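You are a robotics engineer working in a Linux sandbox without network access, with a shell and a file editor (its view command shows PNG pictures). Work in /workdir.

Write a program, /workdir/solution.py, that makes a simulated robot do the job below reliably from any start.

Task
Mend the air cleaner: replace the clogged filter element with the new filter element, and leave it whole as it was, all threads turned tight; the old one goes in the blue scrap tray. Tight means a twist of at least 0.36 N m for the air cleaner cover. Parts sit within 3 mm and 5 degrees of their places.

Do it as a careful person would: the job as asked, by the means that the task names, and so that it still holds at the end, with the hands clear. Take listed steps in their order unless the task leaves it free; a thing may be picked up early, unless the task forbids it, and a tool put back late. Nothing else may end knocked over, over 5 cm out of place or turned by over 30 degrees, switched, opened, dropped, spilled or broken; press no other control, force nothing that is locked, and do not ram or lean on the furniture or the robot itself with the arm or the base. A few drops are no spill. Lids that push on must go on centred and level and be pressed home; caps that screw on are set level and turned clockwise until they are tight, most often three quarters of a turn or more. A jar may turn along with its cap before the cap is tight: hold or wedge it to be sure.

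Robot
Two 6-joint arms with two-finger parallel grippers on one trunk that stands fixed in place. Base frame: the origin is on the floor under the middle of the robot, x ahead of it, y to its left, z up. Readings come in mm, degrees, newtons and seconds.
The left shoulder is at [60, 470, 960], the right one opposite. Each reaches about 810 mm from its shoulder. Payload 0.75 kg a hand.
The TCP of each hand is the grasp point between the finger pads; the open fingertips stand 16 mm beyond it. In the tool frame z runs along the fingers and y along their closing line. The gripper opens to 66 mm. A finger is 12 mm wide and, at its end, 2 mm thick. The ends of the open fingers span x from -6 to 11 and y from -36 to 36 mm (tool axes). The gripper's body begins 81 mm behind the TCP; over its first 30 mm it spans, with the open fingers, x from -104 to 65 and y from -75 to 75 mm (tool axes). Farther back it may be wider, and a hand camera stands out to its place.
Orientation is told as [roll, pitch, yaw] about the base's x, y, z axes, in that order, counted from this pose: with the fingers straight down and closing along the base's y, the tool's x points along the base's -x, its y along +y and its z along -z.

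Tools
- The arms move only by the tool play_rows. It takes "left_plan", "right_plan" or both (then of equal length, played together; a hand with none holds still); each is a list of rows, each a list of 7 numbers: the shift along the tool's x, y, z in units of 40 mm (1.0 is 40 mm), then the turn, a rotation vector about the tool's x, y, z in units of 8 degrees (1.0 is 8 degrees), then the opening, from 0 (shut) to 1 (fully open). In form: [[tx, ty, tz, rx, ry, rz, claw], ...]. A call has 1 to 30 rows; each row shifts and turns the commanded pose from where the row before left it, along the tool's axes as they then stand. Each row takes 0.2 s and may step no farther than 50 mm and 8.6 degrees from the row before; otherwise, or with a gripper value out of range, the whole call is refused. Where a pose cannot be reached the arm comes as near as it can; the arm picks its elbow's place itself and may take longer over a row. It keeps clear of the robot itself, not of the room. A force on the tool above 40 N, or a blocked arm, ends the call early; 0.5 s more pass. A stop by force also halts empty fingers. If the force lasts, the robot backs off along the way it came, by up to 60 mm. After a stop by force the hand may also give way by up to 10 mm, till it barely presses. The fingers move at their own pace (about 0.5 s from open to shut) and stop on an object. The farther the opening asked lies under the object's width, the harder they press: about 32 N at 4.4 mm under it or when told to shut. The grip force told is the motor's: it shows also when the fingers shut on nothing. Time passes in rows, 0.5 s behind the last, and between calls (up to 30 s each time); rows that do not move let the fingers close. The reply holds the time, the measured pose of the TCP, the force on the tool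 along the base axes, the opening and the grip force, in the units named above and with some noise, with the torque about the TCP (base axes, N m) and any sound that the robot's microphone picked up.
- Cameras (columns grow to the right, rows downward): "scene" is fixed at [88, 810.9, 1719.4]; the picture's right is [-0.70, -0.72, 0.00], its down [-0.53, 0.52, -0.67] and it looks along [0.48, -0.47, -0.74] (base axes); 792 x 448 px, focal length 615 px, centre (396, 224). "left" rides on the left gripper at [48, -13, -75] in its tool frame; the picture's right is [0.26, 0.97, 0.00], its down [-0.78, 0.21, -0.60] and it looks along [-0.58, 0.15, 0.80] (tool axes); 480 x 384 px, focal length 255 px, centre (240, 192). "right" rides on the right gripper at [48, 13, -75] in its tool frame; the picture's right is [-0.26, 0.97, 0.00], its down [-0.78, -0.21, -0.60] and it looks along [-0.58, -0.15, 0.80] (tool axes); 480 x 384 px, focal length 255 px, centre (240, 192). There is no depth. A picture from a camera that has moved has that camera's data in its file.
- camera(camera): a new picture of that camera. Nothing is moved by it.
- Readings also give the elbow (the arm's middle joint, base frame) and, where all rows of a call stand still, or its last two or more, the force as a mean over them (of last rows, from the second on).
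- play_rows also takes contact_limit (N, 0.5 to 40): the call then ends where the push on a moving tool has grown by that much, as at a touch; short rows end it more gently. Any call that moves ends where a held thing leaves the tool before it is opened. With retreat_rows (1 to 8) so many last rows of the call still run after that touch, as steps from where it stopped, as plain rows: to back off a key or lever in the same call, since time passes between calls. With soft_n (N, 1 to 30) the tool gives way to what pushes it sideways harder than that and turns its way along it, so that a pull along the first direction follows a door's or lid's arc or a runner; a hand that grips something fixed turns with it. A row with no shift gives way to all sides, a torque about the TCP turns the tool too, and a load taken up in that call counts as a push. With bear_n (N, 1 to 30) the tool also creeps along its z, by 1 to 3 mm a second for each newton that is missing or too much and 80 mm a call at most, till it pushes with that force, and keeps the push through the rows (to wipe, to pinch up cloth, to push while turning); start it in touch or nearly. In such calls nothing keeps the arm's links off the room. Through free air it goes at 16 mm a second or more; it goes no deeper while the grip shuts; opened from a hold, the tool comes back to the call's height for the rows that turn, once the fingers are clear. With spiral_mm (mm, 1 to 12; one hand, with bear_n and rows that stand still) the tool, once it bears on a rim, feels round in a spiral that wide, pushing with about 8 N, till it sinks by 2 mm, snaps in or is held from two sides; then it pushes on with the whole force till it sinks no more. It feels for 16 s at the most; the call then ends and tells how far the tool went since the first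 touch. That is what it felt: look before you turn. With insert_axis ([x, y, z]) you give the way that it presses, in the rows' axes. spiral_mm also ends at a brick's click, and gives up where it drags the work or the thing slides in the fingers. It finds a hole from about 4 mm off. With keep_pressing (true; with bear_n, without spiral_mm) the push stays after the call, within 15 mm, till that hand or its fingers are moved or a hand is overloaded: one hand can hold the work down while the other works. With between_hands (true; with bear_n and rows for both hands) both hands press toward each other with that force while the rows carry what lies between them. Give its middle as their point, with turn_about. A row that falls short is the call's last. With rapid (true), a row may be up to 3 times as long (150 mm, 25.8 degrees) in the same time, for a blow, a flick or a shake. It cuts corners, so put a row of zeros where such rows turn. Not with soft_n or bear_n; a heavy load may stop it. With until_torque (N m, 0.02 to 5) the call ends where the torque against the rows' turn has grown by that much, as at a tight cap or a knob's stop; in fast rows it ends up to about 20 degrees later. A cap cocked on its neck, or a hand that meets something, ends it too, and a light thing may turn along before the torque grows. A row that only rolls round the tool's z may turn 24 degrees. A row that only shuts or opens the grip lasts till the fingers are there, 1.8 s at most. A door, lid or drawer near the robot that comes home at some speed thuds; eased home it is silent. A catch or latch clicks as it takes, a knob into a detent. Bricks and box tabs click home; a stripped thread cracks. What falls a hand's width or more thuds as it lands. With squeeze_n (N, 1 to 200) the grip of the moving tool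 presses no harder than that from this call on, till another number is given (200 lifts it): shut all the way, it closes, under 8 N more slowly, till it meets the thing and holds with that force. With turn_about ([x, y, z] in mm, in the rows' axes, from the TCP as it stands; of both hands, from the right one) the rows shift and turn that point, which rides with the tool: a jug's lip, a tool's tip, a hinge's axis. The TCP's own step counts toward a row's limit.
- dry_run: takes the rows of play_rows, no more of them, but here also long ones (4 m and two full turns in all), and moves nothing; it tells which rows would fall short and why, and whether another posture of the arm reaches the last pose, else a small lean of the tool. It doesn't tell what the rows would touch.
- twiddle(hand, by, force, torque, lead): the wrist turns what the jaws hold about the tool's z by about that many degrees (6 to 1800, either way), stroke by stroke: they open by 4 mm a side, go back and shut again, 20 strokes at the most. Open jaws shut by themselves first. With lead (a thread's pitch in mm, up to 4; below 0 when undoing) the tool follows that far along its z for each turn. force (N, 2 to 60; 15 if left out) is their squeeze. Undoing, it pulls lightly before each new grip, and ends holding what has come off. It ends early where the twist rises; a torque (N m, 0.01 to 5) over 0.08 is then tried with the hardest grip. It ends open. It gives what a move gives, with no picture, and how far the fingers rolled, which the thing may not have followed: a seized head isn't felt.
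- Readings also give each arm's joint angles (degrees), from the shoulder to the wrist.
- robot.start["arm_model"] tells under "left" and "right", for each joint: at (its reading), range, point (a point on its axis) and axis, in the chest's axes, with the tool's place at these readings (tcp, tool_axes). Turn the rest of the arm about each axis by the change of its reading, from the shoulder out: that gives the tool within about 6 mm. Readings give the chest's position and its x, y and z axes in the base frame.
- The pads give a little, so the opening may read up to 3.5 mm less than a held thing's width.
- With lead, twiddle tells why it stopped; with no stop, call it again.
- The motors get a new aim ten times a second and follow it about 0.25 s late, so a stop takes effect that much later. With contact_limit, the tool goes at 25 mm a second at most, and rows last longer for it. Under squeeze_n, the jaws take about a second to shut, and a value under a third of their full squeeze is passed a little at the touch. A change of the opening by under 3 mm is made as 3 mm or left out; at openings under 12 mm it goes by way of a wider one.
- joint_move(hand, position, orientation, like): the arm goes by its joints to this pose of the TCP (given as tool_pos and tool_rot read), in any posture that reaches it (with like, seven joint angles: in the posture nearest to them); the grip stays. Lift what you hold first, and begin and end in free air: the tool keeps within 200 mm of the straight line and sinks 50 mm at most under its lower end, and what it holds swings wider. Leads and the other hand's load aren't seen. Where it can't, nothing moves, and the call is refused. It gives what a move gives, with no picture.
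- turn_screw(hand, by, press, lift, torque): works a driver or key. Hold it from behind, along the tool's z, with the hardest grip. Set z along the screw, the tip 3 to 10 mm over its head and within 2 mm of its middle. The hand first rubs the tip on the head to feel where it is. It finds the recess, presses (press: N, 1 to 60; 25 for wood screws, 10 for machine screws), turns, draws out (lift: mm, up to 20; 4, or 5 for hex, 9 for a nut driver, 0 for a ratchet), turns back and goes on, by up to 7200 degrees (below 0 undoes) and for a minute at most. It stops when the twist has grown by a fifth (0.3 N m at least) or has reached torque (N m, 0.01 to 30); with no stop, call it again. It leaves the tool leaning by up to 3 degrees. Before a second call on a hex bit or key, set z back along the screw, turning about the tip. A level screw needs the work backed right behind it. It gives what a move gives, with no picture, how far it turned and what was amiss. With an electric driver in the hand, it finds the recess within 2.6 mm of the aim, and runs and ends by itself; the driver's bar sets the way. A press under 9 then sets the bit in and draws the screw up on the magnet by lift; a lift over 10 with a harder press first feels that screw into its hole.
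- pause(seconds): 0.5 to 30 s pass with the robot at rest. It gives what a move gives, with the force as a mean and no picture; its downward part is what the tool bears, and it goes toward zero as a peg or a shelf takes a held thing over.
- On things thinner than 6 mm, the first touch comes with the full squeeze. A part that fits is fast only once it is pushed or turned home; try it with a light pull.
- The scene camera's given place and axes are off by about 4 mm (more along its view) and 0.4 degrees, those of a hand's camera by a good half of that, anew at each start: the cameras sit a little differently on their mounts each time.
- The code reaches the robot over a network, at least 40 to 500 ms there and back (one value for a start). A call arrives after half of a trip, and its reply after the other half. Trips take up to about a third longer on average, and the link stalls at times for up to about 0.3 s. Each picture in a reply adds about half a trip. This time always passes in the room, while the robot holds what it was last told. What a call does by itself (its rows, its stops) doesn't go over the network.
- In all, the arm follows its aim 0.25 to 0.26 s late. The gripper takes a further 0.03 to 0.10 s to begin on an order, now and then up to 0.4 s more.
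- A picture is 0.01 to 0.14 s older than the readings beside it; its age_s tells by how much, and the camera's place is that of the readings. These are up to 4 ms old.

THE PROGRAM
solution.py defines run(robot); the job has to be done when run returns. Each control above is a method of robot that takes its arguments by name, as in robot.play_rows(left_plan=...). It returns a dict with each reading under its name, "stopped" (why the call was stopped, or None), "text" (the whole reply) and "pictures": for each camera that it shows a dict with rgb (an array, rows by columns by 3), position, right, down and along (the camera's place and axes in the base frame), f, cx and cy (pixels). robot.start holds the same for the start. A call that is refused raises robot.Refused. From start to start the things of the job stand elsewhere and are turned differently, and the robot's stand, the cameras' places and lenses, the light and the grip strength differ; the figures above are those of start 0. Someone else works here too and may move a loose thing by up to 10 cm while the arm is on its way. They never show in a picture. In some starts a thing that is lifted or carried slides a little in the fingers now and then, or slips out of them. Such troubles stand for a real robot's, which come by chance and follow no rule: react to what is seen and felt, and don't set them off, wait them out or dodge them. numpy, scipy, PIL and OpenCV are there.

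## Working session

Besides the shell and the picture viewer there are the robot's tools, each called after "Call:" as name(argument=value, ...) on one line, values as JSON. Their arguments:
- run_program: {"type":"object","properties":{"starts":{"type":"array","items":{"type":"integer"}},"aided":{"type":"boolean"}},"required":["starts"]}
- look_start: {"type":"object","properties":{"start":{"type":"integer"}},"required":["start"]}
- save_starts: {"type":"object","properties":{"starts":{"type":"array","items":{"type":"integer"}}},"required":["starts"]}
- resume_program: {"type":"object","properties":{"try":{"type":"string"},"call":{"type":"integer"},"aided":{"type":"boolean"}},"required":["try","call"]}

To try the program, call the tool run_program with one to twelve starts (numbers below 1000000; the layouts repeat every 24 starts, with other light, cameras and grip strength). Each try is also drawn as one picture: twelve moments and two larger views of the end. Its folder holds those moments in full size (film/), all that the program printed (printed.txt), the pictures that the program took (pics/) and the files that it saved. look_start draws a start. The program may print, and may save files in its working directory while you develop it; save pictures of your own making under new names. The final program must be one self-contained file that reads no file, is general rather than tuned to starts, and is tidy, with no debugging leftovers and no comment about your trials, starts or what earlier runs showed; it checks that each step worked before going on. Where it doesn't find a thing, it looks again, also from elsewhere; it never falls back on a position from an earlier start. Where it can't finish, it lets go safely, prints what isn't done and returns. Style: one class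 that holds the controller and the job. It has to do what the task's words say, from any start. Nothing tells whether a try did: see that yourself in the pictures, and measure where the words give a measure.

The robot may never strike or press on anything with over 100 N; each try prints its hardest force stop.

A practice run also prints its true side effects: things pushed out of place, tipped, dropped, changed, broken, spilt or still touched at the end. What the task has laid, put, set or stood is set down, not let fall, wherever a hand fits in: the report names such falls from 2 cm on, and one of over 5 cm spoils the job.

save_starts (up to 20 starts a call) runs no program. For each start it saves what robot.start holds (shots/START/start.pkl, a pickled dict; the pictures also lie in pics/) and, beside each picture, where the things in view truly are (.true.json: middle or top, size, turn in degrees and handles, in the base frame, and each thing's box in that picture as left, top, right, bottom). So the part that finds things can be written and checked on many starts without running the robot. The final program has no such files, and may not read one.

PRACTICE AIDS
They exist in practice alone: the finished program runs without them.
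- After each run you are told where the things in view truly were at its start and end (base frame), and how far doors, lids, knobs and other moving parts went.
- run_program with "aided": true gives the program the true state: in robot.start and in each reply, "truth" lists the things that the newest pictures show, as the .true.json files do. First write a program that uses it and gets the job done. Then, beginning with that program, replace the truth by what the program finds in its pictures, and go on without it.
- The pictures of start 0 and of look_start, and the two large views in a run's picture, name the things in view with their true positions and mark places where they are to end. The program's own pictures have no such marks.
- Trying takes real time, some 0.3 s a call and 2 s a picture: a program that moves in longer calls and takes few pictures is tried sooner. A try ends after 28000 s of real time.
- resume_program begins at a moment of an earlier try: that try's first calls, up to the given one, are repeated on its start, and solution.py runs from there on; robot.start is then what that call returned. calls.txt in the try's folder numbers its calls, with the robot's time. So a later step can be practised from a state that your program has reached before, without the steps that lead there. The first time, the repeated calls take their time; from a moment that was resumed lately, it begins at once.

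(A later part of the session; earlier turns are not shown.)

```bash
cd /workdir/dev/parts; cat a_head.py b_shapes.py
```

```text
"""Replace the filter element of an engine's air cleaner with a two-armed robot.

Both arms first calibrate their readings by looking at the cover from several sides. The
nearer arm unscrews the cover and stands it aside, the clogged element goes to the scrap
tray, the new one onto the seat, and the cover is screwed back on to a measured twist.

Lengths are in mm and angles in degrees. A pose is a 4 x 4 matrix in the base frame unless
said otherwise; a thing's pose has its origin in the middle of its underside.
"""
from contextlib import suppress
from itertools import chain
from types import SimpleNamespace as Record

import cv2
import numpy as np
from numpy.linalg import inv, norm
from scipy.optimize import least_squares
from scipy.spatial.transform import Rotation

X, Y, Z = np.eye(3)
DOWN = np.diag([-1.0, 1.0, -1.0, 1.0])

# The robot.
SHOULDER = np.array([60.0, 470.0, 960.0])
UPPER_ARM, FOREARM, HAND = 305.94, 300.0, 200.0
REACH = 595.0
OPENING = 66.0
FINGER = np.array([[9, 0, 16], [0, 0, 16], [-26, 4, -74], [17, 35, -35], [30, 24, -57],
                   [4, 29, -73], [17, 7, -79]], float)
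# Likely errors of the six joint readings, the camera's place and the camera's axes.
DOUBT = np.array([1.2, 0.8, 0.8, 2.0, 3.0, 2.0, 1.5, 1.5, 1.5, 0.25, 0.25, 0.25])
# The planner's cost beyond which a move is not tried.
AWKWARD = 90.0
TRIM_LIMIT = np.array([15.0, 15.0, 24.0, 4.0, 4.0, 4.0])

# The machine, measured from the underside of the cover when it is screwed down.
BENCH_HEIGHT = 740.0
SEAT_HEIGHT = 113.0
ELEMENT_SEAT = -2.0
STUD_TOP = 71.0
WING_GRIP = 91.5
# Boxes as (front, back, right, left, top): intake pipe, fan, shroud and cylinder.
ENGINE = [(0, 200, -28, 28, 15), (108, 500, -285, -80, 150), (130, 500, -335, -30, 190),
          (158, 500, -40, 60, 190)]
BACKDROP = (190, 600, -320, 700, 330)
# The twist to be read, in N m: the 0.36 that counts as tight, and ample for the wrist's friction.
TWIST = 0.65

# Weights of log red, green and blue that tell a colour from the wood, whatever the light.
RED = np.float32([1.0, -1.5, 0.5])
BLUE = np.float32([-0.5, 0.0, 0.5])


def pose(shift=(0, 0, 0), turn=(0, 0, 0)):
    """The poses with these origins and rotation vectors; both may be stacked."""
    shift, turn = np.broadcast_arrays(np.asarray(shift, float), np.asarray(turn, float))
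    out = np.zeros(shift.shape[:-1] + (4, 4))
    axes = Rotation.from_rotvec(np.radians(turn).reshape(-1, 3)).as_matrix()
    out[..., :3, :3] = axes.reshape(shift.shape[:-1] + (3, 3))
    out[..., :3, 3] = shift
    out[..., 3, 3] = 1
    return out


def along(axis, length):
    return pose(shift=np.multiply.outer(length, axis))


def about(axis, angle):
    return pose(turn=np.multiply.outer(angle, axis))


def origin(poses):
    return poses[..., :3, 3]


def turn_of(poses):
    axes = poses[..., :3, :3]
    turns = Rotation.from_matrix(axes.reshape(-1, 3, 3)).as_rotvec(degrees=True)
    return turns.reshape(axes.shape[:-1])


def apply(poses, points):
    return points @ np.swapaxes(poses[..., :3, :3], -1, -2) + poses[..., None, :3, 3]


def nudged(start, change):
    """A pose shifted by change[:3] and turned about its own origin by change[3:]."""
    out = pose(turn=change[3:]) @ start
    out[..., :3, 3] = origin(start) + change[:3]
    return out


def offset(goal, start):
    """The change that nudges start to goal."""
    return np.r_[origin(goal) - origin(start), turn_of(goal @ inv(start))]


def unit(vectors):
    return vectors / norm(vectors, axis=-1, keepdims=True)


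def grid(*axes):
    return np.stack(np.meshgrid(*axes, indexing="ij"), -1).reshape(-1, len(axes)).astype(float)


class AirCleanerJob:
    """Drives the arms, finds the parts and does the job."""

    def __init__(self, robot):
        self.robot = robot
        self.readings = robot.start
        self.arms = [self.make_arm("left", 1), self.make_arm("right", -1)]
        self.cover = Record(name="cover", edges=self.cover_edges(), colour=RED, radius=41,
                            height=66, symmetry=180, yaws=np.arange(0, 180, 20),
                            grip=WING_GRIP, width=11.3, squeeze=200)
        self.old, self.new = (
            Record(name=name, edges=self.element_edges(), colour=RED, radius=29, height=62,
                   symmetry=6, yaws=[0], grip=46.0, width=56.5, squeeze=15)
            for name in ("clogged element", "new element"))
        self.tray = Record(name="scrap tray", edges=self.tray_edges(), colour=BLUE, radius=92,
                           height=30, symmetry=180, yaws=np.arange(0, 180, 10))
        self.things = [self.cover, self.old, self.new, self.tray]
        for thing in self.things:
            thing.pose, thing.lost = None, False
        self.seat = None
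        self.bench = BENCH_HEIGHT
        shots = robot.start["pictures"]
        self.pictures = [self.develop(arm, shots[arm.name]) for arm in self.arms]
        self.pictures.append(self.develop(None, shots["scene"]))
        self.sightings = []

    def make_arm(self, name, side):
        arm = Record(name=name, side=side, shoulder=SHOULDER * [1, side, 1], errors=np.zeros(12),
                     trim=np.zeros(6), claw=1.0, load=None, grasp=None, adrift=False)
        arm.command = arm.goal = self.reading(arm)
        arm.mount = inv(arm.command) @ self.stated_eye(self.robot.start["pictures"][name])
        return arm

    # ------------------------------------------------------------------ shapes of the things
    # A shape is a table of points on edges: place, the normals of the two faces that meet
    # there, a rounding radius, and 1 if the thing's colour lies inside the edge or else -1.
    # A point is on the outline where the first face is seen and the second is not.

    @staticmethod
    def edge(places, seen, hidden, rounding=0, inside=1, both=True):
        places, seen, hidden = np.broadcast_arrays(places, seen, hidden)
        rest = np.tile([rounding, inside], (len(places), 1))
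        rows = np.c_[places, seen, hidden, rest]
        return np.r_[rows, np.c_[places, hidden, seen, rest]] if both else rows

    @staticmethod
    def spokes(count, start=0.0):
        angles = np.radians(start + np.arange(count) * 360 / count)
        return np.c_[np.cos(angles), np.sin(angles), np.zeros(count)]

    def rim(self, radius, height, seen, hidden, count=61, **options):
        """A round edge between faces whose normals rise by the angles seen and hidden."""
        spokes = self.spokes(count)
        normals = [spokes * np.cos(a) + Z * np.sin(a) for a in np.radians([seen, hidden])]
        return self.edge(radius * spokes + height * Z, *normals, **options)

    def box(self, low, high, spacing, **options):
        """The twelve edges of a box."""
        rows, ends, axes = [], np.array([low, high], float), np.eye(3)
        for i, j, k in ((0, 1, 2), (1, 2, 0), (2, 0, 1)):
            run = np.arange(low[i] + spacing / 2, high[i], spacing)[:, None] * axes[i]
            for a, b in grid([0, 1], [0, 1]).astype(int):
                places = run + ends[a, j] * axes[j] + ends[b, k] * axes[k]
                rows.append(self.edge(places, (2 * a - 1) * axes[j], (2 * b - 1) * axes[k],
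                                      **options))
        return np.concatenate(rows)

    def cover_edges(self):
        wall = [self.edge(41 * self.spokes(36) + height * Z, self.spokes(36, -5),
                          self.spokes(36, 5)) for height in range(14, 60, 6)]
        wing = self.box((-18.8, -1.9, 75), (18.8, 1.9, 87), 2.5, rounding=4, inside=-1)
        on_hub = (np.abs(wing[:, 0]) < 11) & (wing[:, 2] < 76)
        return np.concatenate([self.rim(36, 66, 90, 51), self.rim(41, 62, 51, 0), *wall,
                               wing[~on_hub]])

    def element_edges(self):
        top = np.concatenate([self.rim(29, 62, 90, 0), self.rim(29, 57.5, 0, -90, both=False),
                              self.rim(16, 62, 90, 180, count=31, both=False),
                              self.rim(16, 57.5, 180, 270, count=31, both=False)])
        bottom = top * np.r_[np.tile([1, 1, -1], 3), 1, 1]
        bottom[:, 2] += 62
        return np.r_[top, bottom]

    def tray_edges(self):
        rows = self.box((-74, -59, 0), (74, 59, 30), 12)
        return rows[(np.abs(rows[:, 0]) < 64) | (np.abs(rows[:, 1]) < 49)]

    def hull(self, thing):
        """Points round the top and the bottom of a thing, in its own frame."""
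        ring = thing.radius * self.spokes(16)
        return np.r_[ring, ring + thing.height * Z]
```

```bash
cd /workdir/dev/parts; cat c_vision.py
```

```text
    # -------------------------------------------------------------------------------- seeing

    @staticmethod
    def stated_eye(shot):
        eye = pose(shot["position"])
        axes = np.transpose([shot["right"], shot["down"], shot["along"]])
        eye[:3, :3] = Rotation.from_matrix(axes).as_matrix()
        return eye

    def eye(self, picture):
        """Where the camera truly stood, by the present calibration."""
        if picture.arm is None:
            return picture.stated
        return self.hand_eye(picture.arm, picture.joints, picture.arm.errors)

    def hand_eye(self, arm, joints, errors):
        return self.forward(arm, joints + errors[:6]) @ arm.mount @ pose(errors[6:9], errors[9:])

    @staticmethod
    def pixels(picture, points):
        """Columns and rows of points that are given in the camera's frame."""
        return points[..., :2] / np.maximum(points[..., 2:], 3) * picture.focal + picture.centre

    def photograph(self, arm=None):
        """A new picture from a hand's camera or, with no arm, from the fixed one."""
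        camera = arm.name if arm else "scene"
        return self.develop(arm, self.robot.camera(camera=camera)["pictures"][camera])

    def develop(self, arm, shot):
        rgb = cv2.GaussianBlur(np.asarray(shot["rgb"], np.float32), (0, 0), 0.7) + 12
        picture = Record(arm=arm, rgb=rgb, focal=shot["f"], stated=self.stated_eye(shot),
                         centre=np.array([shot["cx"], shot["cy"]]) - 0.5,
                         blind=np.zeros(rgb.shape[:2], np.uint8))
        picture.blind[[0, -1]] = picture.blind[:, [0, -1]] = 1
        if arm:
            picture.joints = self.inverse(arm, self.reading(arm))
            view = inv(arm.mount @ pose(arm.errors[6:9], arm.errors[9:]))
            for side in (-1, 1):
                finger = (FINGER + Y * self.width(arm) / 2) * [1, side, 1]
                self.blot(picture, picture.blind, apply(view, finger), 9)
        return picture

    def blot(self, picture, mask, points, margin):
        corners = cv2.convexHull(self.pixels(picture, points).round().astype(np.int32))
        cv2.fillConvexPoly(mask, corners, 1)
        cv2.polylines(mask, [corners], True, 1, 2 * margin + 1)

    def blind_spots(self, picture, thing):
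        """The pixels in which the fingers or the other things may hide this thing."""
        mask, view = picture.blind.copy(), inv(self.eye(picture))
        arm = picture.arm
        if arm and arm.load and arm.load is not thing:
            held = view @ self.forward(arm, picture.joints + arm.errors[:6]) @ arm.grasp
            self.blot(picture, mask, apply(held, self.hull(arm.load)), 9)
        return mask

    @staticmethod
    def sample(image, pixels):
        height, width = image.shape[:2]
        pixels = np.clip(pixels + 0.5, 0, [width - 1, height - 1]).astype(np.int32)
        return image[pixels[..., 1], pixels[..., 0]]

    @staticmethod
    def woody(rgb):
        logs = np.log(rgb)
        return ((logs @ BLUE < -0.17) & (logs @ RED > -0.06) & (logs @ RED < 0.2)
                & (rgb[..., 1] > 55))

    def tint(self, picture, colour):
        """How strongly each pixel shows a colour, with wood and greys near zero."""
        tint = np.log(picture.rgb) @ colour
        wood = tint[self.woody(picture.rgb)]
        floor = max(0.0, np.median(wood) - 0.02) if len(wood) else 0.0
        return np.maximum(tint - floor, 0)

    @staticmethod
    def on_outline(edges, axes, centres):
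        """Which edge points lie on the outline, for each of some centres in a camera's frame."""
        places, seen, hidden = (edges[:, i:i + 3] @ axes.T for i in (0, 3, 6))
        return ((centres @ seen.T + np.sum(places * seen, 1) < 0)
                & (centres @ hidden.T + np.sum(places * hidden, 1) > 0))

    def search(self, picture, thing, places, turns, depth, count):
        """The few best poses of a thing, by the contrast across its outline at some depth."""
        view = inv(self.eye(picture))
        tint = self.tint(picture, thing.colour)
        tint[self.blind_spots(picture, thing) > 0] = np.nan
        centres = apply(view, places).astype(np.float32)
        edges = thing.edges[::2]
        outward = unit(edges[:, 3:6] + edges[:, 6:9])
        surface = edges[:, :3] + edges[:, 9:10] * outward
        across = depth * edges[:, 10:] * outward
        scores = np.zeros((len(turns), len(places)))
        for score, turn in zip(scores, turns):
            axes = (view @ turn)[:3, :3]
            which, point = np.nonzero(self.on_outline(edges, axes, centres))
            inner, outer = (
                self.sample(tint, self.pixels(picture, centres[which] + (side @ axes.T)[point]))
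                for side in (surface - across, surface + across))
            contrast = np.clip((inner - outer) / 0.15, -1, 1)
            weight = np.where(np.isnan(contrast), 0.3, 1)
            score[:] = (np.bincount(which, np.nan_to_num(contrast), len(places))
                        / (np.bincount(which, weight, len(places)) + 5))
        found = []
        while len(found) < count and scores.max() > 0.25:
            turn, place = np.unravel_index(scores.argmax(), scores.shape)
            found.append(pose(places[place]) @ turns[turn])
            scores[:, norm(places - places[place], axis=1) < 20] = 0
        return found

    @staticmethod
    def find_edges(picture, colour, pixels, normals, reach):
        """How far along its normal each pixel lies from the end of a colour, and how clearly."""
        steps = np.arange(-reach - 3, reach + 3.01, 0.5)
        lines = (pixels[:, None] + steps[:, None] * normals[:, None]).astype(np.float32)
        rgb = cv2.remap(picture.rgb, lines[..., 0], lines[..., 1], cv2.INTER_LINEAR,
                        borderMode=cv2.BORDER_REPLICATE)
        tint = np.log(rgb) @ colour
        drop = (tint[:, 2:-10] + tint[:, 4:-8] - tint[:, 8:-4] - tint[:, 10:-2]) / 2
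        drop *= tint[:, 2:-10] > 0.1
        best = np.argmax(np.minimum(drop, 0.3 + drop / 10)
                         * np.exp(-0.5 * (steps[6:-6] / reach) ** 2), 1)
        rows = np.arange(len(pixels))
        mix = np.sum(rgb * (colour / rgb[rows, best + 11])[:, None], 2)
        window = best[:, None] + np.arange(1, 10)
        slope = (mix[:, :-2] - mix[:, 2:])[rows[:, None], window]
        slope = np.maximum(slope - 0.5 * slope.max(1, keepdims=True), 0) + 1e-9
        return np.sum(slope * steps[window + 1], 1) / slope.sum(1), drop[rows, best]

    @staticmethod
    def apart_from_wing(edges, pixels):
        """Drops the cover's rim behind the wing, and the wing's edges with no red behind them."""
        wing, keep = edges[:, 10] < 0, np.ones(len(edges), bool)
        if wing.any() and not wing.all():
            for own, sign in ((wing, 1), (~wing, -1)):
                other = cv2.convexHull(pixels[~own].astype(np.float32))
                keep[own] = [sign * cv2.pointPolygonTest(other, tuple(pixel), True) > 2
                             for pixel in pixels[own]]
        return keep

    def fit(self, picture, thing, guess, lean_doubt):
        """Fit a thing's outline to the picture. The result is in the camera's frame."""
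        start = seen = inv(self.eye(picture)) @ guess
        blind = self.blind_spots(picture, thing)
        distance = norm(apply(start, np.array([[0, 0, thing.height]])))
        widest = np.clip(6 * picture.focal / distance, 3, 22)
        axis = np.outer(start[:3, 2], start[:3, 2])
        prior = np.diag([30.0 ** -2] * 3 + [0.0] * 3 + [0.3 ** -2])
        prior[3:6, 3:6] = (np.eye(3) - axis) / lean_doubt ** 2 + axis / 15 ** 2
        swell = 0.0
        for reach in np.geomspace(widest, 2, 7):
            edges = thing.edges[self.on_outline(thing.edges, seen[:3, :3], origin(seen)[None])[0]]
            points = apply(seen, edges[:, :3])
            first, second = edges[:, 3:6] @ seen[:3, :3].T, edges[:, 6:9] @ seen[:3, :3].T
            outward = unit(np.cross(points, np.cross(first, second)))
            outward *= np.sign(np.sum(outward * (first + second), 1))[:, None]
            points += edges[:, 9:10] * outward
            outward *= edges[:, 10:]
            pixels, normals = self.pixels(picture, points), unit(outward[:, :2])
            free = (self.sample(blind, pixels) == 0) & self.apart_from_wing(edges, pixels)
            if free.sum() < 15:
                return None
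            points, outward = points[free], outward[free]
            miss, clarity = self.find_edges(picture, thing.colour, pixels[free], normals[free],
                                            reach)
            scale = picture.focal / points[:, 2] / norm(outward[:, :2], axis=1)
            levers = np.radians(np.cross(points - origin(seen), outward))
            slopes = np.c_[np.c_[outward, levers] * scale[:, None], np.ones(len(points))]
            moved, step = np.r_[offset(seen, start), swell], np.zeros(7)
            for _ in range(4):
                rest = miss - swell - slopes @ step
                weight = (clarity > 0.06) / (1 + (rest / max(0.6, reach / 3)) ** 2)
                certainty = slopes.T @ (weight[:, None] * slopes) + prior
                step = np.linalg.solve(certainty,
                                       slopes.T @ (weight * (miss - swell)) - prior @ moved)
            seen, swell = nudged(seen, step[:6]), swell + step[6]
        good = (clarity > 0.06) & (np.abs(rest) < 1.2)
        return Record(picture=picture, seen=seen, pose=self.eye(picture) @ seen,
                      spread=inv(certainty)[:6, :6], match=good.mean(),
                      shown=good.sum() / len(edges), count=good.sum())

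    def spot(self, picture, thing, places, turns, depth=4.0, lean_doubt=2.0):
        """The best sighting of a thing at one of these places, or None."""
        fits = [self.fit(picture, thing, guess, lean_doubt)
                for guess in self.search(picture, thing, places, turns, depth, 3)]
        return self.best(fit for fit in fits if fit and fit.match > 0.62 and fit.shown > 0.3
                         and self.is_like(fit, thing))

    @staticmethod
    def best(fits):
        return max(filter(None, fits), key=lambda fit: fit.match + fit.shown, default=None)
```

```bash
cd /workdir/dev/parts; cat d_arm.py
```

```text
    # ------------------------------------------------------------------------------ the arms

    @staticmethod
    def forward(arm, joints):
        """The tool's pose for the angles of waist, shoulder, elbow and the three wrist joints."""
        waist, shoulder, elbow, twist, pitch, roll = np.moveaxis(joints, -1, 0)
        return (pose(arm.shoulder) @ about(Z, waist) @ about(-Y, shoulder) @ along(X, UPPER_ARM)
                @ about(Y, elbow) @ along(X, FOREARM) @ about(X, twist) @ about(Y, pitch)
                @ about(X, roll) @ along(X, HAND) @ about(-Y, 90) @ DOWN)

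    @staticmethod
    def wrist(arm, tools):
        """From the shoulder to the wrist."""
        return origin(tools) - HAND * tools[..., :3, 2] - arm.shoulder

    def inverse(self, arm, tools):
        """The joint angles for tool poses; beyond its reach the arm is nearly stretched."""
        wrist = self.wrist(arm, tools)
        waist = np.degrees(np.arctan2(wrist[..., 1], wrist[..., 0]))
        rise = np.degrees(np.arctan2(wrist[..., 2], norm(wrist[..., :2], axis=-1)))
        span = np.clip(norm(wrist, axis=-1), 50, UPPER_ARM + FOREARM - 1.5)
        above, below = (np.degrees(np.arccos((a * a + span * span - b * b) / (2 * a * span)))
                        for a, b in ((UPPER_ARM, FOREARM), (FOREARM, UPPER_ARM)))
        rest = about(Y, rise - below) @ about(-Z, waist) @ tools @ DOWN @ about(Y, 90)
        wrist_joints = np.degrees([np.arctan2(rest[..., 1, 0], -rest[..., 2, 0]),
                                   np.arccos(np.clip(rest[..., 0, 0], -1, 1)),
                                   np.arctan2(rest[..., 0, 1], rest[..., 0, 2])])
        return np.stack([waist, rise + above, above + below, *wrist_joints], -1)

    def reading(self, arm):
        tool = pose(self.readings[f"{arm.name}_tool_pos"])
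        tool[:3, :3] = Rotation.from_euler("xyz", self.readings[f"{arm.name}_tool_rot"],
                                           degrees=True).as_matrix()
        return tool @ DOWN

    def tool(self, arm):
        """Where the tool truly is."""
        return self.forward(arm, self.inverse(arm, self.reading(arm)) + arm.errors[:6])

    def width(self, arm):
        return self.readings[f"{arm.name}_gripper_width"]

    def upward_force(self, arm):
        return self.readings[f"{arm.name}_wrist_force"][2]

    def twist(self, arm):
        return self.readings[f"{arm.name}_wrist_torque"][2]

    def play(self, arm, commands, **options):
        """Send a row for each commanded pose. Tells why the arm stopped early, if it did."""
        for first in range(0, len(commands), 30):
            path = np.concatenate([[arm.command], commands[first:first + 30]])
            steps = inv(path[:-1]) @ path[1:]
            rows = np.c_[origin(steps) / 40, turn_of(steps) / 8, np.full(len(steps), arm.claw)]
            self.readings = self.robot.play_rows(**{f"{arm.name}_plan": rows.tolist()}, **options)
            arm.command = path[-1]
            stopped = self.readings["stopped"] or next(
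                (line for line in self.readings["text"].splitlines() if "short by" in line), None)
            if stopped:
                arm.command, arm.goal, arm.trim = self.reading(arm), self.tool(arm), np.zeros(6)
                arm.adrift = True
                return stopped
        return None

    def anchor(self, arm):
        """After a stop the commanded pose is known only roughly; set it to where the tool is."""
        position, orientation, joints = (self.readings[f"{arm.name}_{what}"]
                                         for what in ("tool_pos", "tool_rot", "joint angles"))
        arm.command, arm.adrift = self.reading(arm), False
        with suppress(self.robot.Refused):
            self.readings = self.robot.joint_move(hand=arm.name, position=position,
                                                  orientation=orientation, like=joints)

    def drive(self, arm, goals, pace, rest=0):
        """Move by the joints through true tool poses, at so many mm a row at most."""
        corners = np.r_[[self.inverse(arm, arm.command)],
                        self.inverse(arm, nudged(np.array(goals), arm.trim)) - arm.errors[:6]]
        joints = np.concatenate([np.linspace(a, b, 20) for a, b in zip(corners, corners[1:])])
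        path = self.forward(arm, joints)
        steps = inv(path[:-1]) @ path[1:]
        times = np.maximum(norm(origin(steps), axis=1) / pace, norm(turn_of(steps), axis=1) / 7.5)
        times = np.r_[0, np.cumsum(times + 1e-6)]
        ticks = np.linspace(0, times[-1], int(times[-1]) + 2)[1:]
        ticks = np.r_[ticks, np.full(rest, times[-1])]
        joints = np.transpose([np.interp(ticks, times, joint) for joint in joints.T])
        arm.goal = goals[-1]
        stopped = self.play(arm, self.forward(arm, joints))
        self.check_load(arm)
        if stopped:
            raise RuntimeError(f"the {arm.name} arm was stopped: {stopped}")

    def check_load(self, arm):
        """Notice from the opening that a held thing has gone, most likely straight down."""
        thing = arm.load
        if thing and self.width(arm) < thing.width - 7:
            x, y, _ = origin(self.tool(arm) @ arm.grasp)
            over_seat = norm(self.seat[:2] - [x, y]) < 25
            thing.pose = pose([x, y, self.seat[2] if over_seat else self.bench])
            arm.load, thing.lost = None, True
            raise RuntimeError(f"the {thing.name} slipped out of the {arm.name} hand")

    def guide(self, arm, goal, pace=6.0, lift_gain=0.7):
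        """A short move, with the command trimmed by what the soft joints last fell short."""
        miss = offset(arm.goal, self.tool(arm))
        gain = np.array([0.7, 0.7, lift_gain * (abs(miss[2]) > 2), 0.6, 0.6, 0.6])
        arm.trim = np.clip(arm.trim + gain * miss, -TRIM_LIMIT, TRIM_LIMIT)
        self.drive(arm, [goal], pace)

    def settle(self, arm, goal, tolerance, height_tolerance=4.0):
        for _ in range(6):
            miss = offset(goal, self.tool(arm))
            if (norm(miss[:2]) < tolerance and abs(miss[2]) < height_tolerance
                    and norm(miss[3:]) < 1):
                return
            self.guide(arm, goal)

    def slide(self, arm, goal, step=10.0):
        """Go straight to a pose in guided steps."""
        start = arm.goal
        change = offset(goal, start)
        count = int(norm(change[:3]) / step) + 1
        for part in np.arange(1, count + 1) / count:
            self.guide(arm, nudged(start, part * change))

    def roll(self, arm, angle, pace=20.0, **options):
        """Turn the tool about its own axis, clockwise as seen from above."""
        count = int(abs(angle) / pace) + 1
        arm.goal = arm.goal @ about(Z, angle)
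        return self.play(arm, arm.command @ about(Z, np.arange(1, count + 1) * angle / count),
                         **options)

    def shut(self, arm, thing):
        """Close the fingers and tell whether they found the thing."""
        arm.claw = 0.0
        self.play(arm, [arm.command], squeeze_n=thing.squeeze)
        return abs(self.width(arm) - thing.width) < 3.5

    def open(self, arm):
        if arm.load:
            arm.load.pose = self.tool(arm) @ arm.grasp
        arm.claw, arm.load = 1.0, None
        self.play(arm, [arm.command], squeeze_n=200)
```

```bash
cd /workdir/dev/parts; cat e_plan.py
```

```text
    # ------------------------------------------------------------------------------ planning

    def obstacles(self, ignore=()):
        """Upright columns as front, back, right, left, top and rounding; the first is soft."""
        rows = [(0, 2000, -2000, 2000, self.bench, 0), (-500, 190, -2000, 2000, 835, 0)]
        if self.seat is None:
            return np.array([(350, 2000, -2000, 2000, 1020, 0)] + rows, float)
        x, y, z = self.seat
        rows = [np.r_[np.add(box, [x, x, y, y, z]), 0] for box in [BACKDROP] + ENGINE] + rows
        rows.append((x, x, y, y, z + 4, 48))
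        rows.append((x, x, y, y, z + STUD_TOP, 10))
        held = [arm.load for arm in self.arms]
        for thing in self.things:
            if thing.pose is not None and not any(thing is t for t in (*ignore, *held)):
                points = apply(thing.pose, self.hull(thing))
                x, y, _ = points.mean(0)
                radius = norm(points[:, :2] - [x, y], axis=1).max()
                rows.append((x, x, y, y, points[:, 2].max(), radius))
                if thing.name == self.cover.name:
                    x, y, z = origin(thing.pose @ along(Z, 91))
                    rows.append((x, x, y, y, z, 24))
        return np.array(rows, float)

    def hand_points(self):
        """Points on the fingers, the gripper's body, its camera and the wrist."""
        fingers = [np.linspace([2, 36 * side, 16], [x, y * side, -81], 6)
                   for side in (-1, 1) for x, y in ((30, 36), (-26, 36), (0, 75))]
        face = grid(np.linspace(-104, 65, 6), np.linspace(-75, 75, 5), [-81])
        back = grid([-104, -20, 65], [-75, 0, 75], [-125])
        wrist = [50 * self.spokes(6) - Z * depth for depth in (170, 230)]
        return np.concatenate([*fingers, face, back, *wrist, grid([40, 65], [-25, 25], [-60])])

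    @staticmethod
    def gaps(points, obstacles):
        """For stacks of points, the least distance to each obstacle; negative inside it."""
        x, y, z = np.moveaxis(points.astype(np.float32), -1, 0)
        gaps = []
        for front, back, right, left, top, rounding in obstacles.astype(np.float32):
            dx, dy = np.maximum(front - x, x - back), np.maximum(right - y, y - left)
            aside = np.where((dx > 0) & (dy > 0), np.hypot(dx, dy), np.maximum(dx, dy)) - rounding
            above = z - top
            gap = np.where((aside > 0) & (above > 0), np.hypot(aside, above),
                           np.maximum(aside, above))
            gaps.append(gap.min(-1))
        return np.stack(gaps, -1)

    def crowding(self, tools, points, ignore=()):
        """The cost of coming close to things, with points given in the tool's frame."""
        gaps = self.gaps(apply(tools, points), self.obstacles(ignore))
        cost = (np.maximum(36 - gaps, 0) / 10) ** 2
        return 0.3 * cost[..., 0] + np.sum(cost[..., 1:] + 200 * (gaps[..., 1:] < 2), -1)

    def effort(self, arm, tools, ignore=()):
        """The cost of tool poses: awkward joints, a stretched arm and crowding."""
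        _, shoulder, _, twist, pitch, roll = np.moveaxis(self.inverse(arm, tools), -1, 0)
        span = norm(self.wrist(arm, tools), axis=-1)
        cost = np.abs(twist) / 40 + np.abs(roll) / 200 + (np.maximum(span - 565, 0) / 25) ** 2
        possible = ((span < REACH + 1) & (span > 210) & (shoulder > 13) & (np.abs(twist) < 80)
                    & (pitch > 15) & (pitch < 120) & (np.abs(roll) < 168))
        cost[~possible] = 1000
        cost[possible] += self.crowding(tools[possible], self.hand_points(), ignore)
        return cost

    @staticmethod
    def stance(arm, point, lean, swing=0, roll=0):
        """The tool at a point, leaning away from the shoulder or in a direction swung from that."""
        away = point - arm.shoulder
        heading = np.degrees(np.arctan2(away[1], away[0])) + swing
        return pose(point) @ about(Z, heading) @ about(-Y, lean) @ DOWN @ about(Z, roll)

    def within_reach(self, arm, tool, pivot):
        """The tool's pose, tipped about a pivot toward the shoulder as little as will do."""
        axis = unit(np.cross(pivot - arm.shoulder, Z))
        tools = pose(pivot) @ about(axis, np.arange(0, 15, 0.25)) @ pose(-pivot) @ tool
        excess = np.maximum(norm(self.wrist(arm, tools), axis=-1) - REACH, 0)
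        return tools[excess.argmin()]

    def travel(self, arm, goal):
        """Go to a pose by the least crowded of some raised paths, with the other arm away."""
        for other in self.arms:
            if other is not arm and norm(origin(other.goal) - origin(self.home(other))) > 60:
                self.route(other, self.home(other))
        self.route(arm, goal)

    def home(self, arm):
        return self.stance(arm, arm.shoulder + [230, 70 * arm.side, 150], 0)

    def route(self, arm, goal):
        if arm.adrift:
            self.anchor(arm)
        points = self.hand_points()
        if arm.load:
            points = np.r_[points, apply(arm.grasp, self.hull(arm.load))]

        def cost(starts, ends, samples):
            path = self.forward(arm, np.linspace(*np.broadcast_arrays(starts, ends), samples))
            length = norm(np.diff(origin(path), axis=0), axis=-1).sum(0)
            return (length + 10) * (0.5 + self.crowding(path, points).mean(0))

        ends, corners = self.inverse(arm, np.array([arm.goal, goal])), []
        for end in (arm.goal, goal):
            detours = grid([0, 50], [0, 40, 90, 150, 220])
            inward = unit((arm.shoulder - origin(end)) * [1, 1, 0])
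            shifts = np.r_[detours @ [inward, Z], [-60 * end[:3, 2], 60 * (Z - end[:3, 2])]]
            corners.append(self.inverse(arm, pose(shifts) @ end))
        total = (cost(ends[0], corners[0], 8)[:, None] + cost(corners[1], ends[1], 8)
                 + cost(corners[0][:, None], corners[1], 20))
        first, second = np.unravel_index(total.argmin(), total.shape)
        vias = self.forward(arm, np.array([corners[0][first], corners[1][second]]))
        arm.trim = np.zeros(6)
        self.drive(arm, [*vias, goal], 22 if arm.load else 34, rest=1)

    def look_at(self, arm, point, distance, lean=0, swing=0, roll=0):
        """A picture of a point, with the tool aimed at it as nearly in the given way as can be."""
        leans, swings, extras = grid(np.arange(0, 75, 5), np.arange(-60, 61, 15), [0, 30, 70]).T
        aim = np.outer(distance + extras, [-0.3, 0, 1]) + 25 * X
        tools = self.stance(arm, point, leans, swings, roll) @ pose(-aim)
        cost = (self.effort(arm, tools) + np.abs(leans - lean) / 10 + np.abs(swings - swing) / 20
                + extras / 30)
        if cost.min() > 100:
            return None
        self.travel(arm, tools[cost.argmin()])
        return self.photograph(arm)

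    def plan(self, thing, rests, exact=False):
        """The best arm and grasp for taking a thing and standing it at one of some places."""
        leans, flips = grid(np.arange(0, 71, 7.5), [0, 180, -180]).T
        grasps = along(Z, thing.grip) @ about(-Y, leans) @ DOWN @ about(Z, flips)
        sides = spins = about(Z, np.arange(0, 360, 12))
        if thing is self.cover:
            sides = about(Z, [0, 180])
        elif thing.pose[2, 2] < 0.5:
            sides = np.r_[spins, along(Z, thing.height) @ about(X, 180) @ spins]
        rests = (np.array(rests)[:, None] @ spins).reshape(-1, 4, 4)
        # Beyond a moderate lean the camera must be on top to see how the thing sits in the hand.
        handicap = (leans / 12 + 1.5 * (flips != 0)
                    + 100 * exact * (leans > np.where(flips, 46, 31)))
        plans = []
        for arm in self.arms:
            taking, leaving = (
                self.handling(arm, thing, tools, place)
                + 1000 * (self.inverse(arm, tools)[..., 5] * flips < 0)
                for tools, place in ((thing.pose @ sides[:, None] @ grasps, thing.pose),
                                     (rests[:, None] @ grasps, rests[0])))
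            cost = taking.min(0) + leaving.min(0) + handicap
            best = cost.argmin()
            plans.append(Record(arm=arm, cost=cost[best], rest=rests[leaving[:, best].argmin()],
                                hold=sides[taking[:, best].argmin()] @ grasps[best],
                                grasp=inv(grasps[best])))
        return min(plans, key=lambda plan: plan.cost)

    def plan_cover(self):
        """How the nearer arm takes the cover by its wing."""
        holds = along(Z, WING_GRIP) @ DOWN @ about(Z, [0, 180])
        cost = self.handling(self.near, self.cover, self.cover.pose @ holds, self.cover.pose)
        hold = holds[cost.argmin()]
        return Record(arm=self.near, cost=cost.min(), hold=hold, grasp=inv(hold))

    def plan_scrapping(self):
        return self.plan(self.old, [pose([*self.tray.pose[:2, 3], self.bench + 4])])

    def plan_fitting(self):
        return self.plan(self.new, [pose(self.seat + ELEMENT_SEAT * Z)], exact=True)

    def plan_relay(self, thing, planner):
        """How to stand a thing at a spot from which the planner can take it on."""
        place, plans = thing.pose, []
        for spot, cost in self.free_spots(thing, self.arms):
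            plans.append(self.plan(thing, [spot]))
            thing.pose = spot
            plans[-1].cost = (plans[-1].cost + planner().cost + cost) / 2
            thing.pose = place
        return min(plans, key=lambda plan: plan.cost)

    def hindrance(self, spot):
        """How awkward the moves of the elements would be with the cover standing at a spot."""
        self.things.append(Record(**{**vars(self.cover), "pose": spot}))
        cost = min(self.plan_scrapping().cost, 200) + min(self.plan_fitting().cost, 200)
        self.things.pop()
        return cost

    def handling(self, arm, thing, tools, place):
        """The cost of taking or leaving a thing at a place with these tool poses."""
        cost = self.effort(arm, tools, [thing])
        hopeful = cost < 100
        lifted = along(Z, self.hover(place)) @ tools[hopeful]
        backed = tools[hopeful] @ along(-Z, 50)
        cost[hopeful] += (self.effort(arm, lifted, [thing]) + self.effort(arm, backed, [thing])) / 2
        return cost

    def on_seat(self, place):
        miss = origin(place) - self.seat
        return norm(miss[:2]) < 25 and abs(miss[2]) < 30

    def hover(self, place):
        """How high a thing is lifted straight up from a place to be clear of it."""
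        return STUD_TOP + 13 if self.on_seat(place) else 50

    def free_spots(self, thing, arms):
        """Some bare places on the bench, well away from everything, and how good they are."""
        spots = grid(self.seat[0] + np.arange(-90, 81, 17), np.arange(-520, 521, 20), [self.bench])
        patch = spots[:, None] + np.r_[65 * self.spokes(12), 30 * self.spokes(6)]
        bare = np.zeros(patch.shape[:2], bool)
        for picture in self.pictures:
            pixels = self.pixels(picture, apply(inv(self.eye(picture)), patch))
            bare |= self.sample(self.woody(picture.rgb) & (picture.blind == 0), pixels)
        others = self.obstacles([thing])
        gaps = self.gaps(spots[:, None], others[others[:, 4] > self.bench])
        distance = np.max([norm((spots - arm.shoulder)[:, :2], axis=1) for arm in arms], 0)
        cost = (np.sum((np.maximum(130 - gaps, 0) / 30) ** 2, 1) + 60 * (1 - bare.mean(1))
                + np.maximum(distance - 480, 0) / 20 + norm(spots - self.seat, axis=1) / 100)
        chosen, limit = [], cost.min() + 8 * len(arms)
        while len(chosen) < 8 and cost.min() < limit:
            chosen.append((pose(spots[cost.argmin()]), cost.min()))
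            cost[norm(spots - origin(chosen[-1][0]), axis=1) < 60] = np.inf
        return chosen
```

```bash
cd /workdir/dev/parts; cat f_find.py
```

```text
    # ------------------------------------------------------------------- finding and measuring

    def is_like(self, fit, thing):
        """Whether a fitted element has the colours of this one: the new one is the yellower."""
        if thing is not self.old and thing is not self.new:
            return True
        mask = np.zeros_like(fit.picture.blind)
        self.blot(fit.picture, mask, apply(fit.seen, self.hull(thing)), 0)
        rgb = fit.picture.rgb[mask > fit.picture.blind]
        fit.yellow = np.median(np.log(rgb[:, 1] / rgb[:, 2]))
        return (fit.yellow > 0.42) == (thing is self.new)

    def scan(self, picture, thing, around=None):
        """Search a picture for a thing, standing or lying, near a point or all over the bench."""
        step = 10 if thing is self.tray else 5
        places = grid(np.arange(190, 720, step), np.arange(-620, 620, step), [self.bench])
        if around is not None:
            places = places[norm((places - around)[:, :2], axis=1) < 150]
        upright, raised = about(Z, thing.yaws), places + SEAT_HEIGHT * Z
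        if self.seat is None:
            ways = [(raised, upright)]
        else:
            ways = [(places, upright)]
            if thing is not self.tray:
                ways.append((raised[norm(raised - self.seat, axis=1) < 45], upright))
            if thing is self.old or thing is self.new:
                ways.append((places + thing.radius * Z,
                             about(Z, np.arange(0, 180, 12)) @ about(Y, 90)))
        for places, turns in ways:
            fit = len(places) and self.spot(picture, thing, places, turns, 0.9 * step)
            if not fit:
                continue
            sight = origin(fit.pose) - origin(self.eye(picture))
            miss = places[0, 2] - fit.pose[2, 3]
            if abs(miss) < 15 + 0.04 * norm(sight):
                if norm(sight) > 350:
                    fit.pose[:3, 3] += sight * miss / sight[2]
                return fit
        return None

    def survey(self):
        """New pictures of the bench, from the fixed camera and then from both hands."""
        yield self.photograph()
        for arm in self.arms:
            for x, y, swing in ((370, 280, 0), (380, 80, 0), (480, 150, 30), (300, 150, -30),
                                (450, -50, 0), (350, 480, 0)):
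                picture = self.look_at(arm, np.array([x, y * arm.side, self.bench]), 340, 20, swing)
                if picture:
                    yield picture
        self.travel(self.arms[0], self.home(self.arms[0]))
        yield self.photograph()

    def glimpses(self, thing):
        """Poses at which the thing seems to be, in one new picture after the other."""
        for picture in self.survey():
            self.pictures.append(picture)
            fit = self.scan(picture, thing)
            if fit:
                yield fit.pose
        raise RuntimeError(f"the {thing.name} is nowhere to be seen")

    @staticmethod
    def levelled(place, height=0.0):
        """The upright pose with the same heading and the same point at a height on its axis."""
        heading = np.degrees(np.arctan2(place[1, 0], place[0, 0]))
        return pose(origin(place @ along(Z, height)) - height * Z, heading * Z)

    def observe(self, arm, thing, picture=None):
        """Look closely for a thing where it is thought to be, and note where it is."""
        picture = picture or self.photograph(arm)
        span = np.arange(-12, 13, 4)
        places = origin(thing.pose) + grid(span, span, [-8, 0, 8])
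        turns = about(Z, thing.yaws) @ pose(turn=turn_of(thing.pose))
        fit = self.spot(picture, thing, places, turns, lean_doubt=4)
        if not fit or fit.match < 0.75:
            fit = self.best([fit, self.scan(picture, thing, origin(thing.pose))])
        thing.lost = not fit
        if fit:
            alike = fit.pose @ about(Z, np.arange(0, 360, thing.symmetry))
            fit.pose = alike[np.argmax(alike[:, :3, 0] @ thing.pose[:3, 0])]
            # Seen from above, a top's place is much surer than a slight lean.
            upright = fit.pose[2, 2] > np.cos(np.radians(10))
            thing.pose = self.levelled(fit.pose, thing.height) if upright else fit.pose
        return fit

    def check_hold(self, arm):
        """See how the held thing sits in the fingers, in which it may have slid or tipped."""
        picture, thing = self.photograph(arm), arm.load
        tool = self.tool(arm)
        span = np.arange(-15, 16, 3)
        places = apply(tool, grid(span, [0], span))
        fits = []
        for tips in ([0], np.arange(-32, 33, 8)):
            for tip in tips:
                held = about(Y, tip) @ arm.grasp
                turn = pose(turn=turn_of(tool @ held))
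                fits.append(self.spot(picture, thing, places + tool[:3, :3] @ origin(held),
                                      turn[None], 3, lean_doubt=5))
            fit = self.best(fits)
            if fit and fit.match > 0.75:
                break
        if fit:
            arm.grasp = inv(tool) @ fit.pose
        return fit

    def tray_unmoved(self, arm):
        """Whether what shows of the tray beside the load is still where it was."""
        picture = self.photograph(arm)
        floor = grid(np.arange(-100, 101, 5), np.arange(-85, 86, 5), [25])
        beyond = np.max(np.abs(floor[:, :2]) - [74, 59], 1)
        pixels = self.pixels(picture, apply(inv(self.eye(picture)) @ self.tray.pose, floor))
        shown = self.sample(self.blind_spots(picture, self.tray), pixels) == 0
        blue = self.sample(self.tint(picture, BLUE), pixels) > 0.12
        inside, outside = blue[shown & (beyond < -12)], blue[shown & (beyond > 14)]
        return inside.sum() > 0.85 * len(inside) and outside.sum() <= 0.15 * len(outside)

    def inspect(self, thing):
        """Measure a thing from close by: where it was last, or else wherever it is glimpsed."""
        for guess in chain([thing.pose], self.glimpses(thing)):
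            thing.pose = guess
            middle = origin(guess @ along(Z, thing.height / 2))
            for arm in sorted(self.arms, key=lambda arm: norm(arm.shoulder - middle)):
                picture = self.look_at(arm, middle, 90 + 1.6 * thing.radius, 15)
                if picture and self.observe(arm, thing, picture):
                    return

    def note_sighting(self, fit):
        """Fit the arms' errors and the seat's place anew, with one more view of the cover."""
        keep = np.eye(6)
        keep[3:, 3:] -= np.outer(fit.seen[:3, 2], fit.seen[:3, 2])
        spread = keep @ fit.spread @ keep + np.diag([0.3 ** 2] * 3 + [0.25 ** 2] * 3)
        fit.weight = inv(np.linalg.cholesky(spread))
        self.sightings.append(fit)

        def misfit(values):
            errors, seat = values[:24].reshape(2, 12), values[24:]
            misses = [(errors / DOUBT).ravel()]
            for arm, own in zip(self.arms, errors):
                fits = [fit for fit in self.sightings if fit.picture.arm is arm]
                if fits:
                    joints = np.array([fit.picture.joints for fit in fits])
                    seen = np.array([fit.seen for fit in fits])
                    expected = inv(self.hand_eye(arm, joints, own)) @ pose(seat)
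                    miss = np.c_[origin(expected) - origin(seen),
                                 np.degrees(np.cross(seen[:, :3, 2], expected[:, :3, 2]))]
                    misses += [fit.weight @ row for fit, row in zip(fits, miss)]
            return np.concatenate(misses)

        values = np.concatenate([arm.errors for arm in self.arms] + [self.seat])
        result = least_squares(misfit, values, loss="soft_l1", f_scale=2, max_nfev=40)
        values, self.misfit = result.x, result.fun
        for arm, errors in zip(self.arms, values[:24].reshape(2, 12)):
            arm.goal = self.forward(arm, self.inverse(arm, arm.goal) + (errors - arm.errors)[:6])
            arm.errors = errors
        self.seat = values[24:]
        self.bench = self.seat[2] - SEAT_HEIGHT
        self.cover.pose = self.levelled(self.eye(fit.picture) @ fit.seen)
        self.cover.pose[:3, 3] = self.seat

    def calibrate(self, arm):
        """Learn an arm's errors from views of the cover while that is still screwed down."""
        views = [(130, 20, 0, 0), (85, 35, 30 * arm.side, 0), (85, 35, -45 * arm.side, 0),
                 (75, 0, 0, 110), (75, 0, 0, -110), (60, 0, 0, 0),
                 (110, 25, 0, 60), (110, 25, 0, -60), (160, 10, 0, 0)]
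        for distance, lean, swing, roll in views:
            if sum(fit.picture.arm is arm for fit in self.sightings) >= 6:
                return
            picture = self.look_at(arm, self.seat + 66 * Z, distance, lean, swing, roll)
            fit = picture and self.observe(arm, self.cover, picture)
            if fit:
                self.pictures.append(picture)
                self.note_sighting(fit)
        if sum(fit.picture.arm is arm for fit in self.sightings) < 4:
            raise RuntimeError(f"the {arm.name} hand had too few good views of the cover")
```

```bash
cd /workdir/dev/parts; cat g_handle.py
```

```text
    # ------------------------------------------------------------------------------ handling

    def backed(self, arm, tool, distance):
        return self.within_reach(arm, tool @ along(-Z, distance), origin(tool))

    def holding(self, arm, place):
        """The tool pose that holds the load at a place, tipped a little if the reach needs it."""
        return self.within_reach(arm, place @ inv(arm.grasp), origin(place))

    def approach(self, arm, thing, hold):
        """Bring the open fingers round a thing; gives up if that is not where it was."""
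        planned = thing.pose
        self.travel(arm, self.backed(arm, planned @ hold, 85))
        for distance in (50, 0):
            if not self.observe(arm, thing):
                return False
            change = offset(thing.pose @ hold, planned @ hold)
            if norm(change[:3]) > 28 or norm(change[3:]) > 15:
                return False
            goal = self.backed(arm, thing.pose @ hold, distance)
            self.slide(arm, goal, 12 if distance else 9)
            self.settle(arm, goal, 1.2, 3)
            if norm(offset(goal, self.tool(arm))[:3]) > 10:
                raise RuntimeError(f"the {arm.name} arm does not get to the {thing.name}")
        return True

    def pick(self, thing, planner):
        """Take a thing by the grasp that the planner gives, and lift it clear.

        Where the planner has no good grasp, the thing is first stood at a handier place.
        """
        for _ in range(6):
            if thing.lost:
                self.inspect(thing)
            plan = planner()
            relayed = plan.cost > AWKWARD
            if relayed:
                plan = self.plan_relay(thing, planner)
            if plan.cost > AWKWARD:
                raise RuntimeError(f"no hand can get at the {thing.name}")
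            arm = plan.arm
            if not self.approach(arm, thing, plan.hold):
                continue
            if not self.shut(arm, thing):
                self.let_go(arm)
                continue
            arm.load, arm.grasp = thing, plan.grasp
            self.lift(arm)
            if not relayed:
                return plan
            self.carry(arm, plan.rest)
            self.set_down(arm, plan.rest)
        raise RuntimeError(f"the {thing.name} could not be gripped")

    def lift(self, arm):
        """Raise the load straight up until it is clear of where it stood."""
        start = arm.goal @ arm.grasp
        for height in np.linspace(0, self.hover(start), 8)[1:]:
            self.guide(arm, self.holding(arm, along(Z, height) @ start), 8)

    def let_go(self, arm):
        self.open(arm)
        self.slide(arm, self.backed(arm, arm.goal, 55), 15)

    def lower(self, arm, rest, tolerance):
        """Lower the load onto a place until it is borne; tells how high above it that was."""
        def above(height):
            return self.holding(arm, along(Z, height) @ rest)

        top = self.hover(rest)
        if not self.check_hold(arm) and self.on_seat(rest):
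            raise RuntimeError(f"the {arm.load.name} cannot be made out in the {arm.name} hand")
        self.slide(arm, above(top))
        self.settle(arm, above(top), 2 * tolerance, 6)
        if norm(offset(above(top), self.tool(arm))[:2]) > 8:
            raise RuntimeError(f"the {arm.name} arm does not get the {arm.load.name} over its place")
        for height in np.linspace(top, 18, int(top / 12) + 1)[1:]:
            self.guide(arm, above(height))
            if self.upward_force(arm) > 14:
                raise RuntimeError(f"the {arm.load.name} met something on its way down")
        self.check_hold(arm)
        self.guide(arm, above(14))
        self.settle(arm, above(14), tolerance)
        forces = [2.0, 4.0]
        for height in np.arange(11, -25, -3):
            self.guide(arm, above(height), 3, lift_gain=0)
            force = self.upward_force(arm)
            if force > np.median(forces) + 5:
                break
            forces.append(force)
        return origin(self.tool(arm) @ arm.grasp)[2] - rest[2, 3]

    def carry(self, arm, rest):
        self.travel(arm, self.holding(arm, along(Z, self.hover(rest) + 12) @ rest))

    def set_down(self, arm, rest, tolerance=3.0):
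        self.lower(arm, rest, tolerance)
        self.guide(arm, along(Z, 3) @ arm.goal, lift_gain=0)
        self.let_go(arm)

    def put_aside(self, arm):
        """Stand the load on a free part of the bench."""
        thing, choices = arm.load, []
        for spot, cost in self.free_spots(thing, [arm]):
            rests = spot @ about(Z, np.arange(0, 360, 12))
            costs = self.handling(arm, thing, rests @ inv(arm.grasp), spot)
            if thing is self.cover:
                cost += self.hindrance(spot)
            choices.append((cost + costs.min(), rests[costs.argmin()]))
        _, rest = min(choices, key=lambda choice: choice[0])
        self.carry(arm, rest)
        self.set_down(arm, rest)

    # -------------------------------------------------------------------------- the cover's thread

    def wing_grip(self, arm, roll):
        """The tool pose on the wing of the cover on the stud, with the wrist near some roll."""
        centred = self.levelled(self.cover.pose, self.cover.height)
        centred[:2, 3] = self.seat[:2]
        tools = centred @ along(Z, WING_GRIP) @ DOWN @ about(Z, [0, 180])
        return tools[np.abs(self.inverse(arm, tools)[:, 5] - roll).argmin()]

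    def gauge_cover(self, arm):
        """Look at the cover on the stud; tells how high it stands above its seat."""
        if not self.observe(arm, self.cover) or not self.on_seat(self.cover.pose):
            raise RuntimeError("the cover was not seen on the air cleaner")
        return self.cover.pose[2, 3] - self.seat[2]

    def grip_wing(self, arm):
        """Take the wing from where the open fingers are; tells how high the cover stands."""
        for raised in (0, 3, -3):
            height = self.gauge_cover(arm)
            goal = along(Z, raised) @ self.wing_grip(arm, self.wrist_roll(arm))
            self.slide(arm, goal)
            self.settle(arm, goal, 1.2, 2.5)
            if self.shut(arm, self.cover):
                return height
            self.open(arm)
        raise RuntimeError("the cover's wing could not be gripped")

    def wrist_roll(self, arm):
        return self.inverse(arm, arm.command)[5]

    def comes_free(self, arm):
        """Pull lightly on the gripped cover and tell whether it rises."""
        start, height = arm.goal, self.tool(arm)[2, 3]
        for pull in range(6, 35, 4):
            self.guide(arm, self.within_reach(arm, along(Z, pull) @ start, self.seat), lift_gain=0)
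            if self.upward_force(arm) < -14:
                break
            if self.tool(arm)[2, 3] > height + 6:
                return True
        self.guide(arm, start, lift_gain=0)
        return False

    def unscrew(self, arm):
        """Turn the cover counterclockwise, half a turn at a time, until it can be lifted."""
        self.travel(arm, self.backed(arm, self.wing_grip(arm, 60), 45))
        for stroke in range(24):
            height = self.grip_wing(arm)
            self.roll(arm, -90 - self.wrist_roll(arm))
            if (height > 3 or stroke > 7) and self.comes_free(arm):
                arm.load, arm.grasp = self.cover, inv(along(Z, WING_GRIP) @ DOWN)
                return
            self.open(arm)
            self.roll(arm, 180)
        raise RuntimeError("the cover does not come off")

    def pull_tight(self, arm):
        """Turn on by small steps and tell whether the twist rises to what is wanted."""
        for _ in range(10):
            self.roll(arm, 2)
            if self.twist(arm) > TWIST:
                return True
        return False

    def screw_down(self, arm):
        """Turn the gripped cover clockwise; tells whether it got tight at its proper height."""
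        heights = []
        while len(heights) < 5 or heights[-1] < heights[-5] - 1:
            while self.wrist_roll(arm) < 80:
                resisted = self.roll(arm, 90 - self.wrist_roll(arm), 8, until_torque=0.15)
                if resisted and self.pull_tight(arm):
                    self.open(arm)
                    return self.gauge_cover(arm) < 2
            self.open(arm)
            self.roll(arm, -180)
            heights.append(self.grip_wing(arm))
        return False
```

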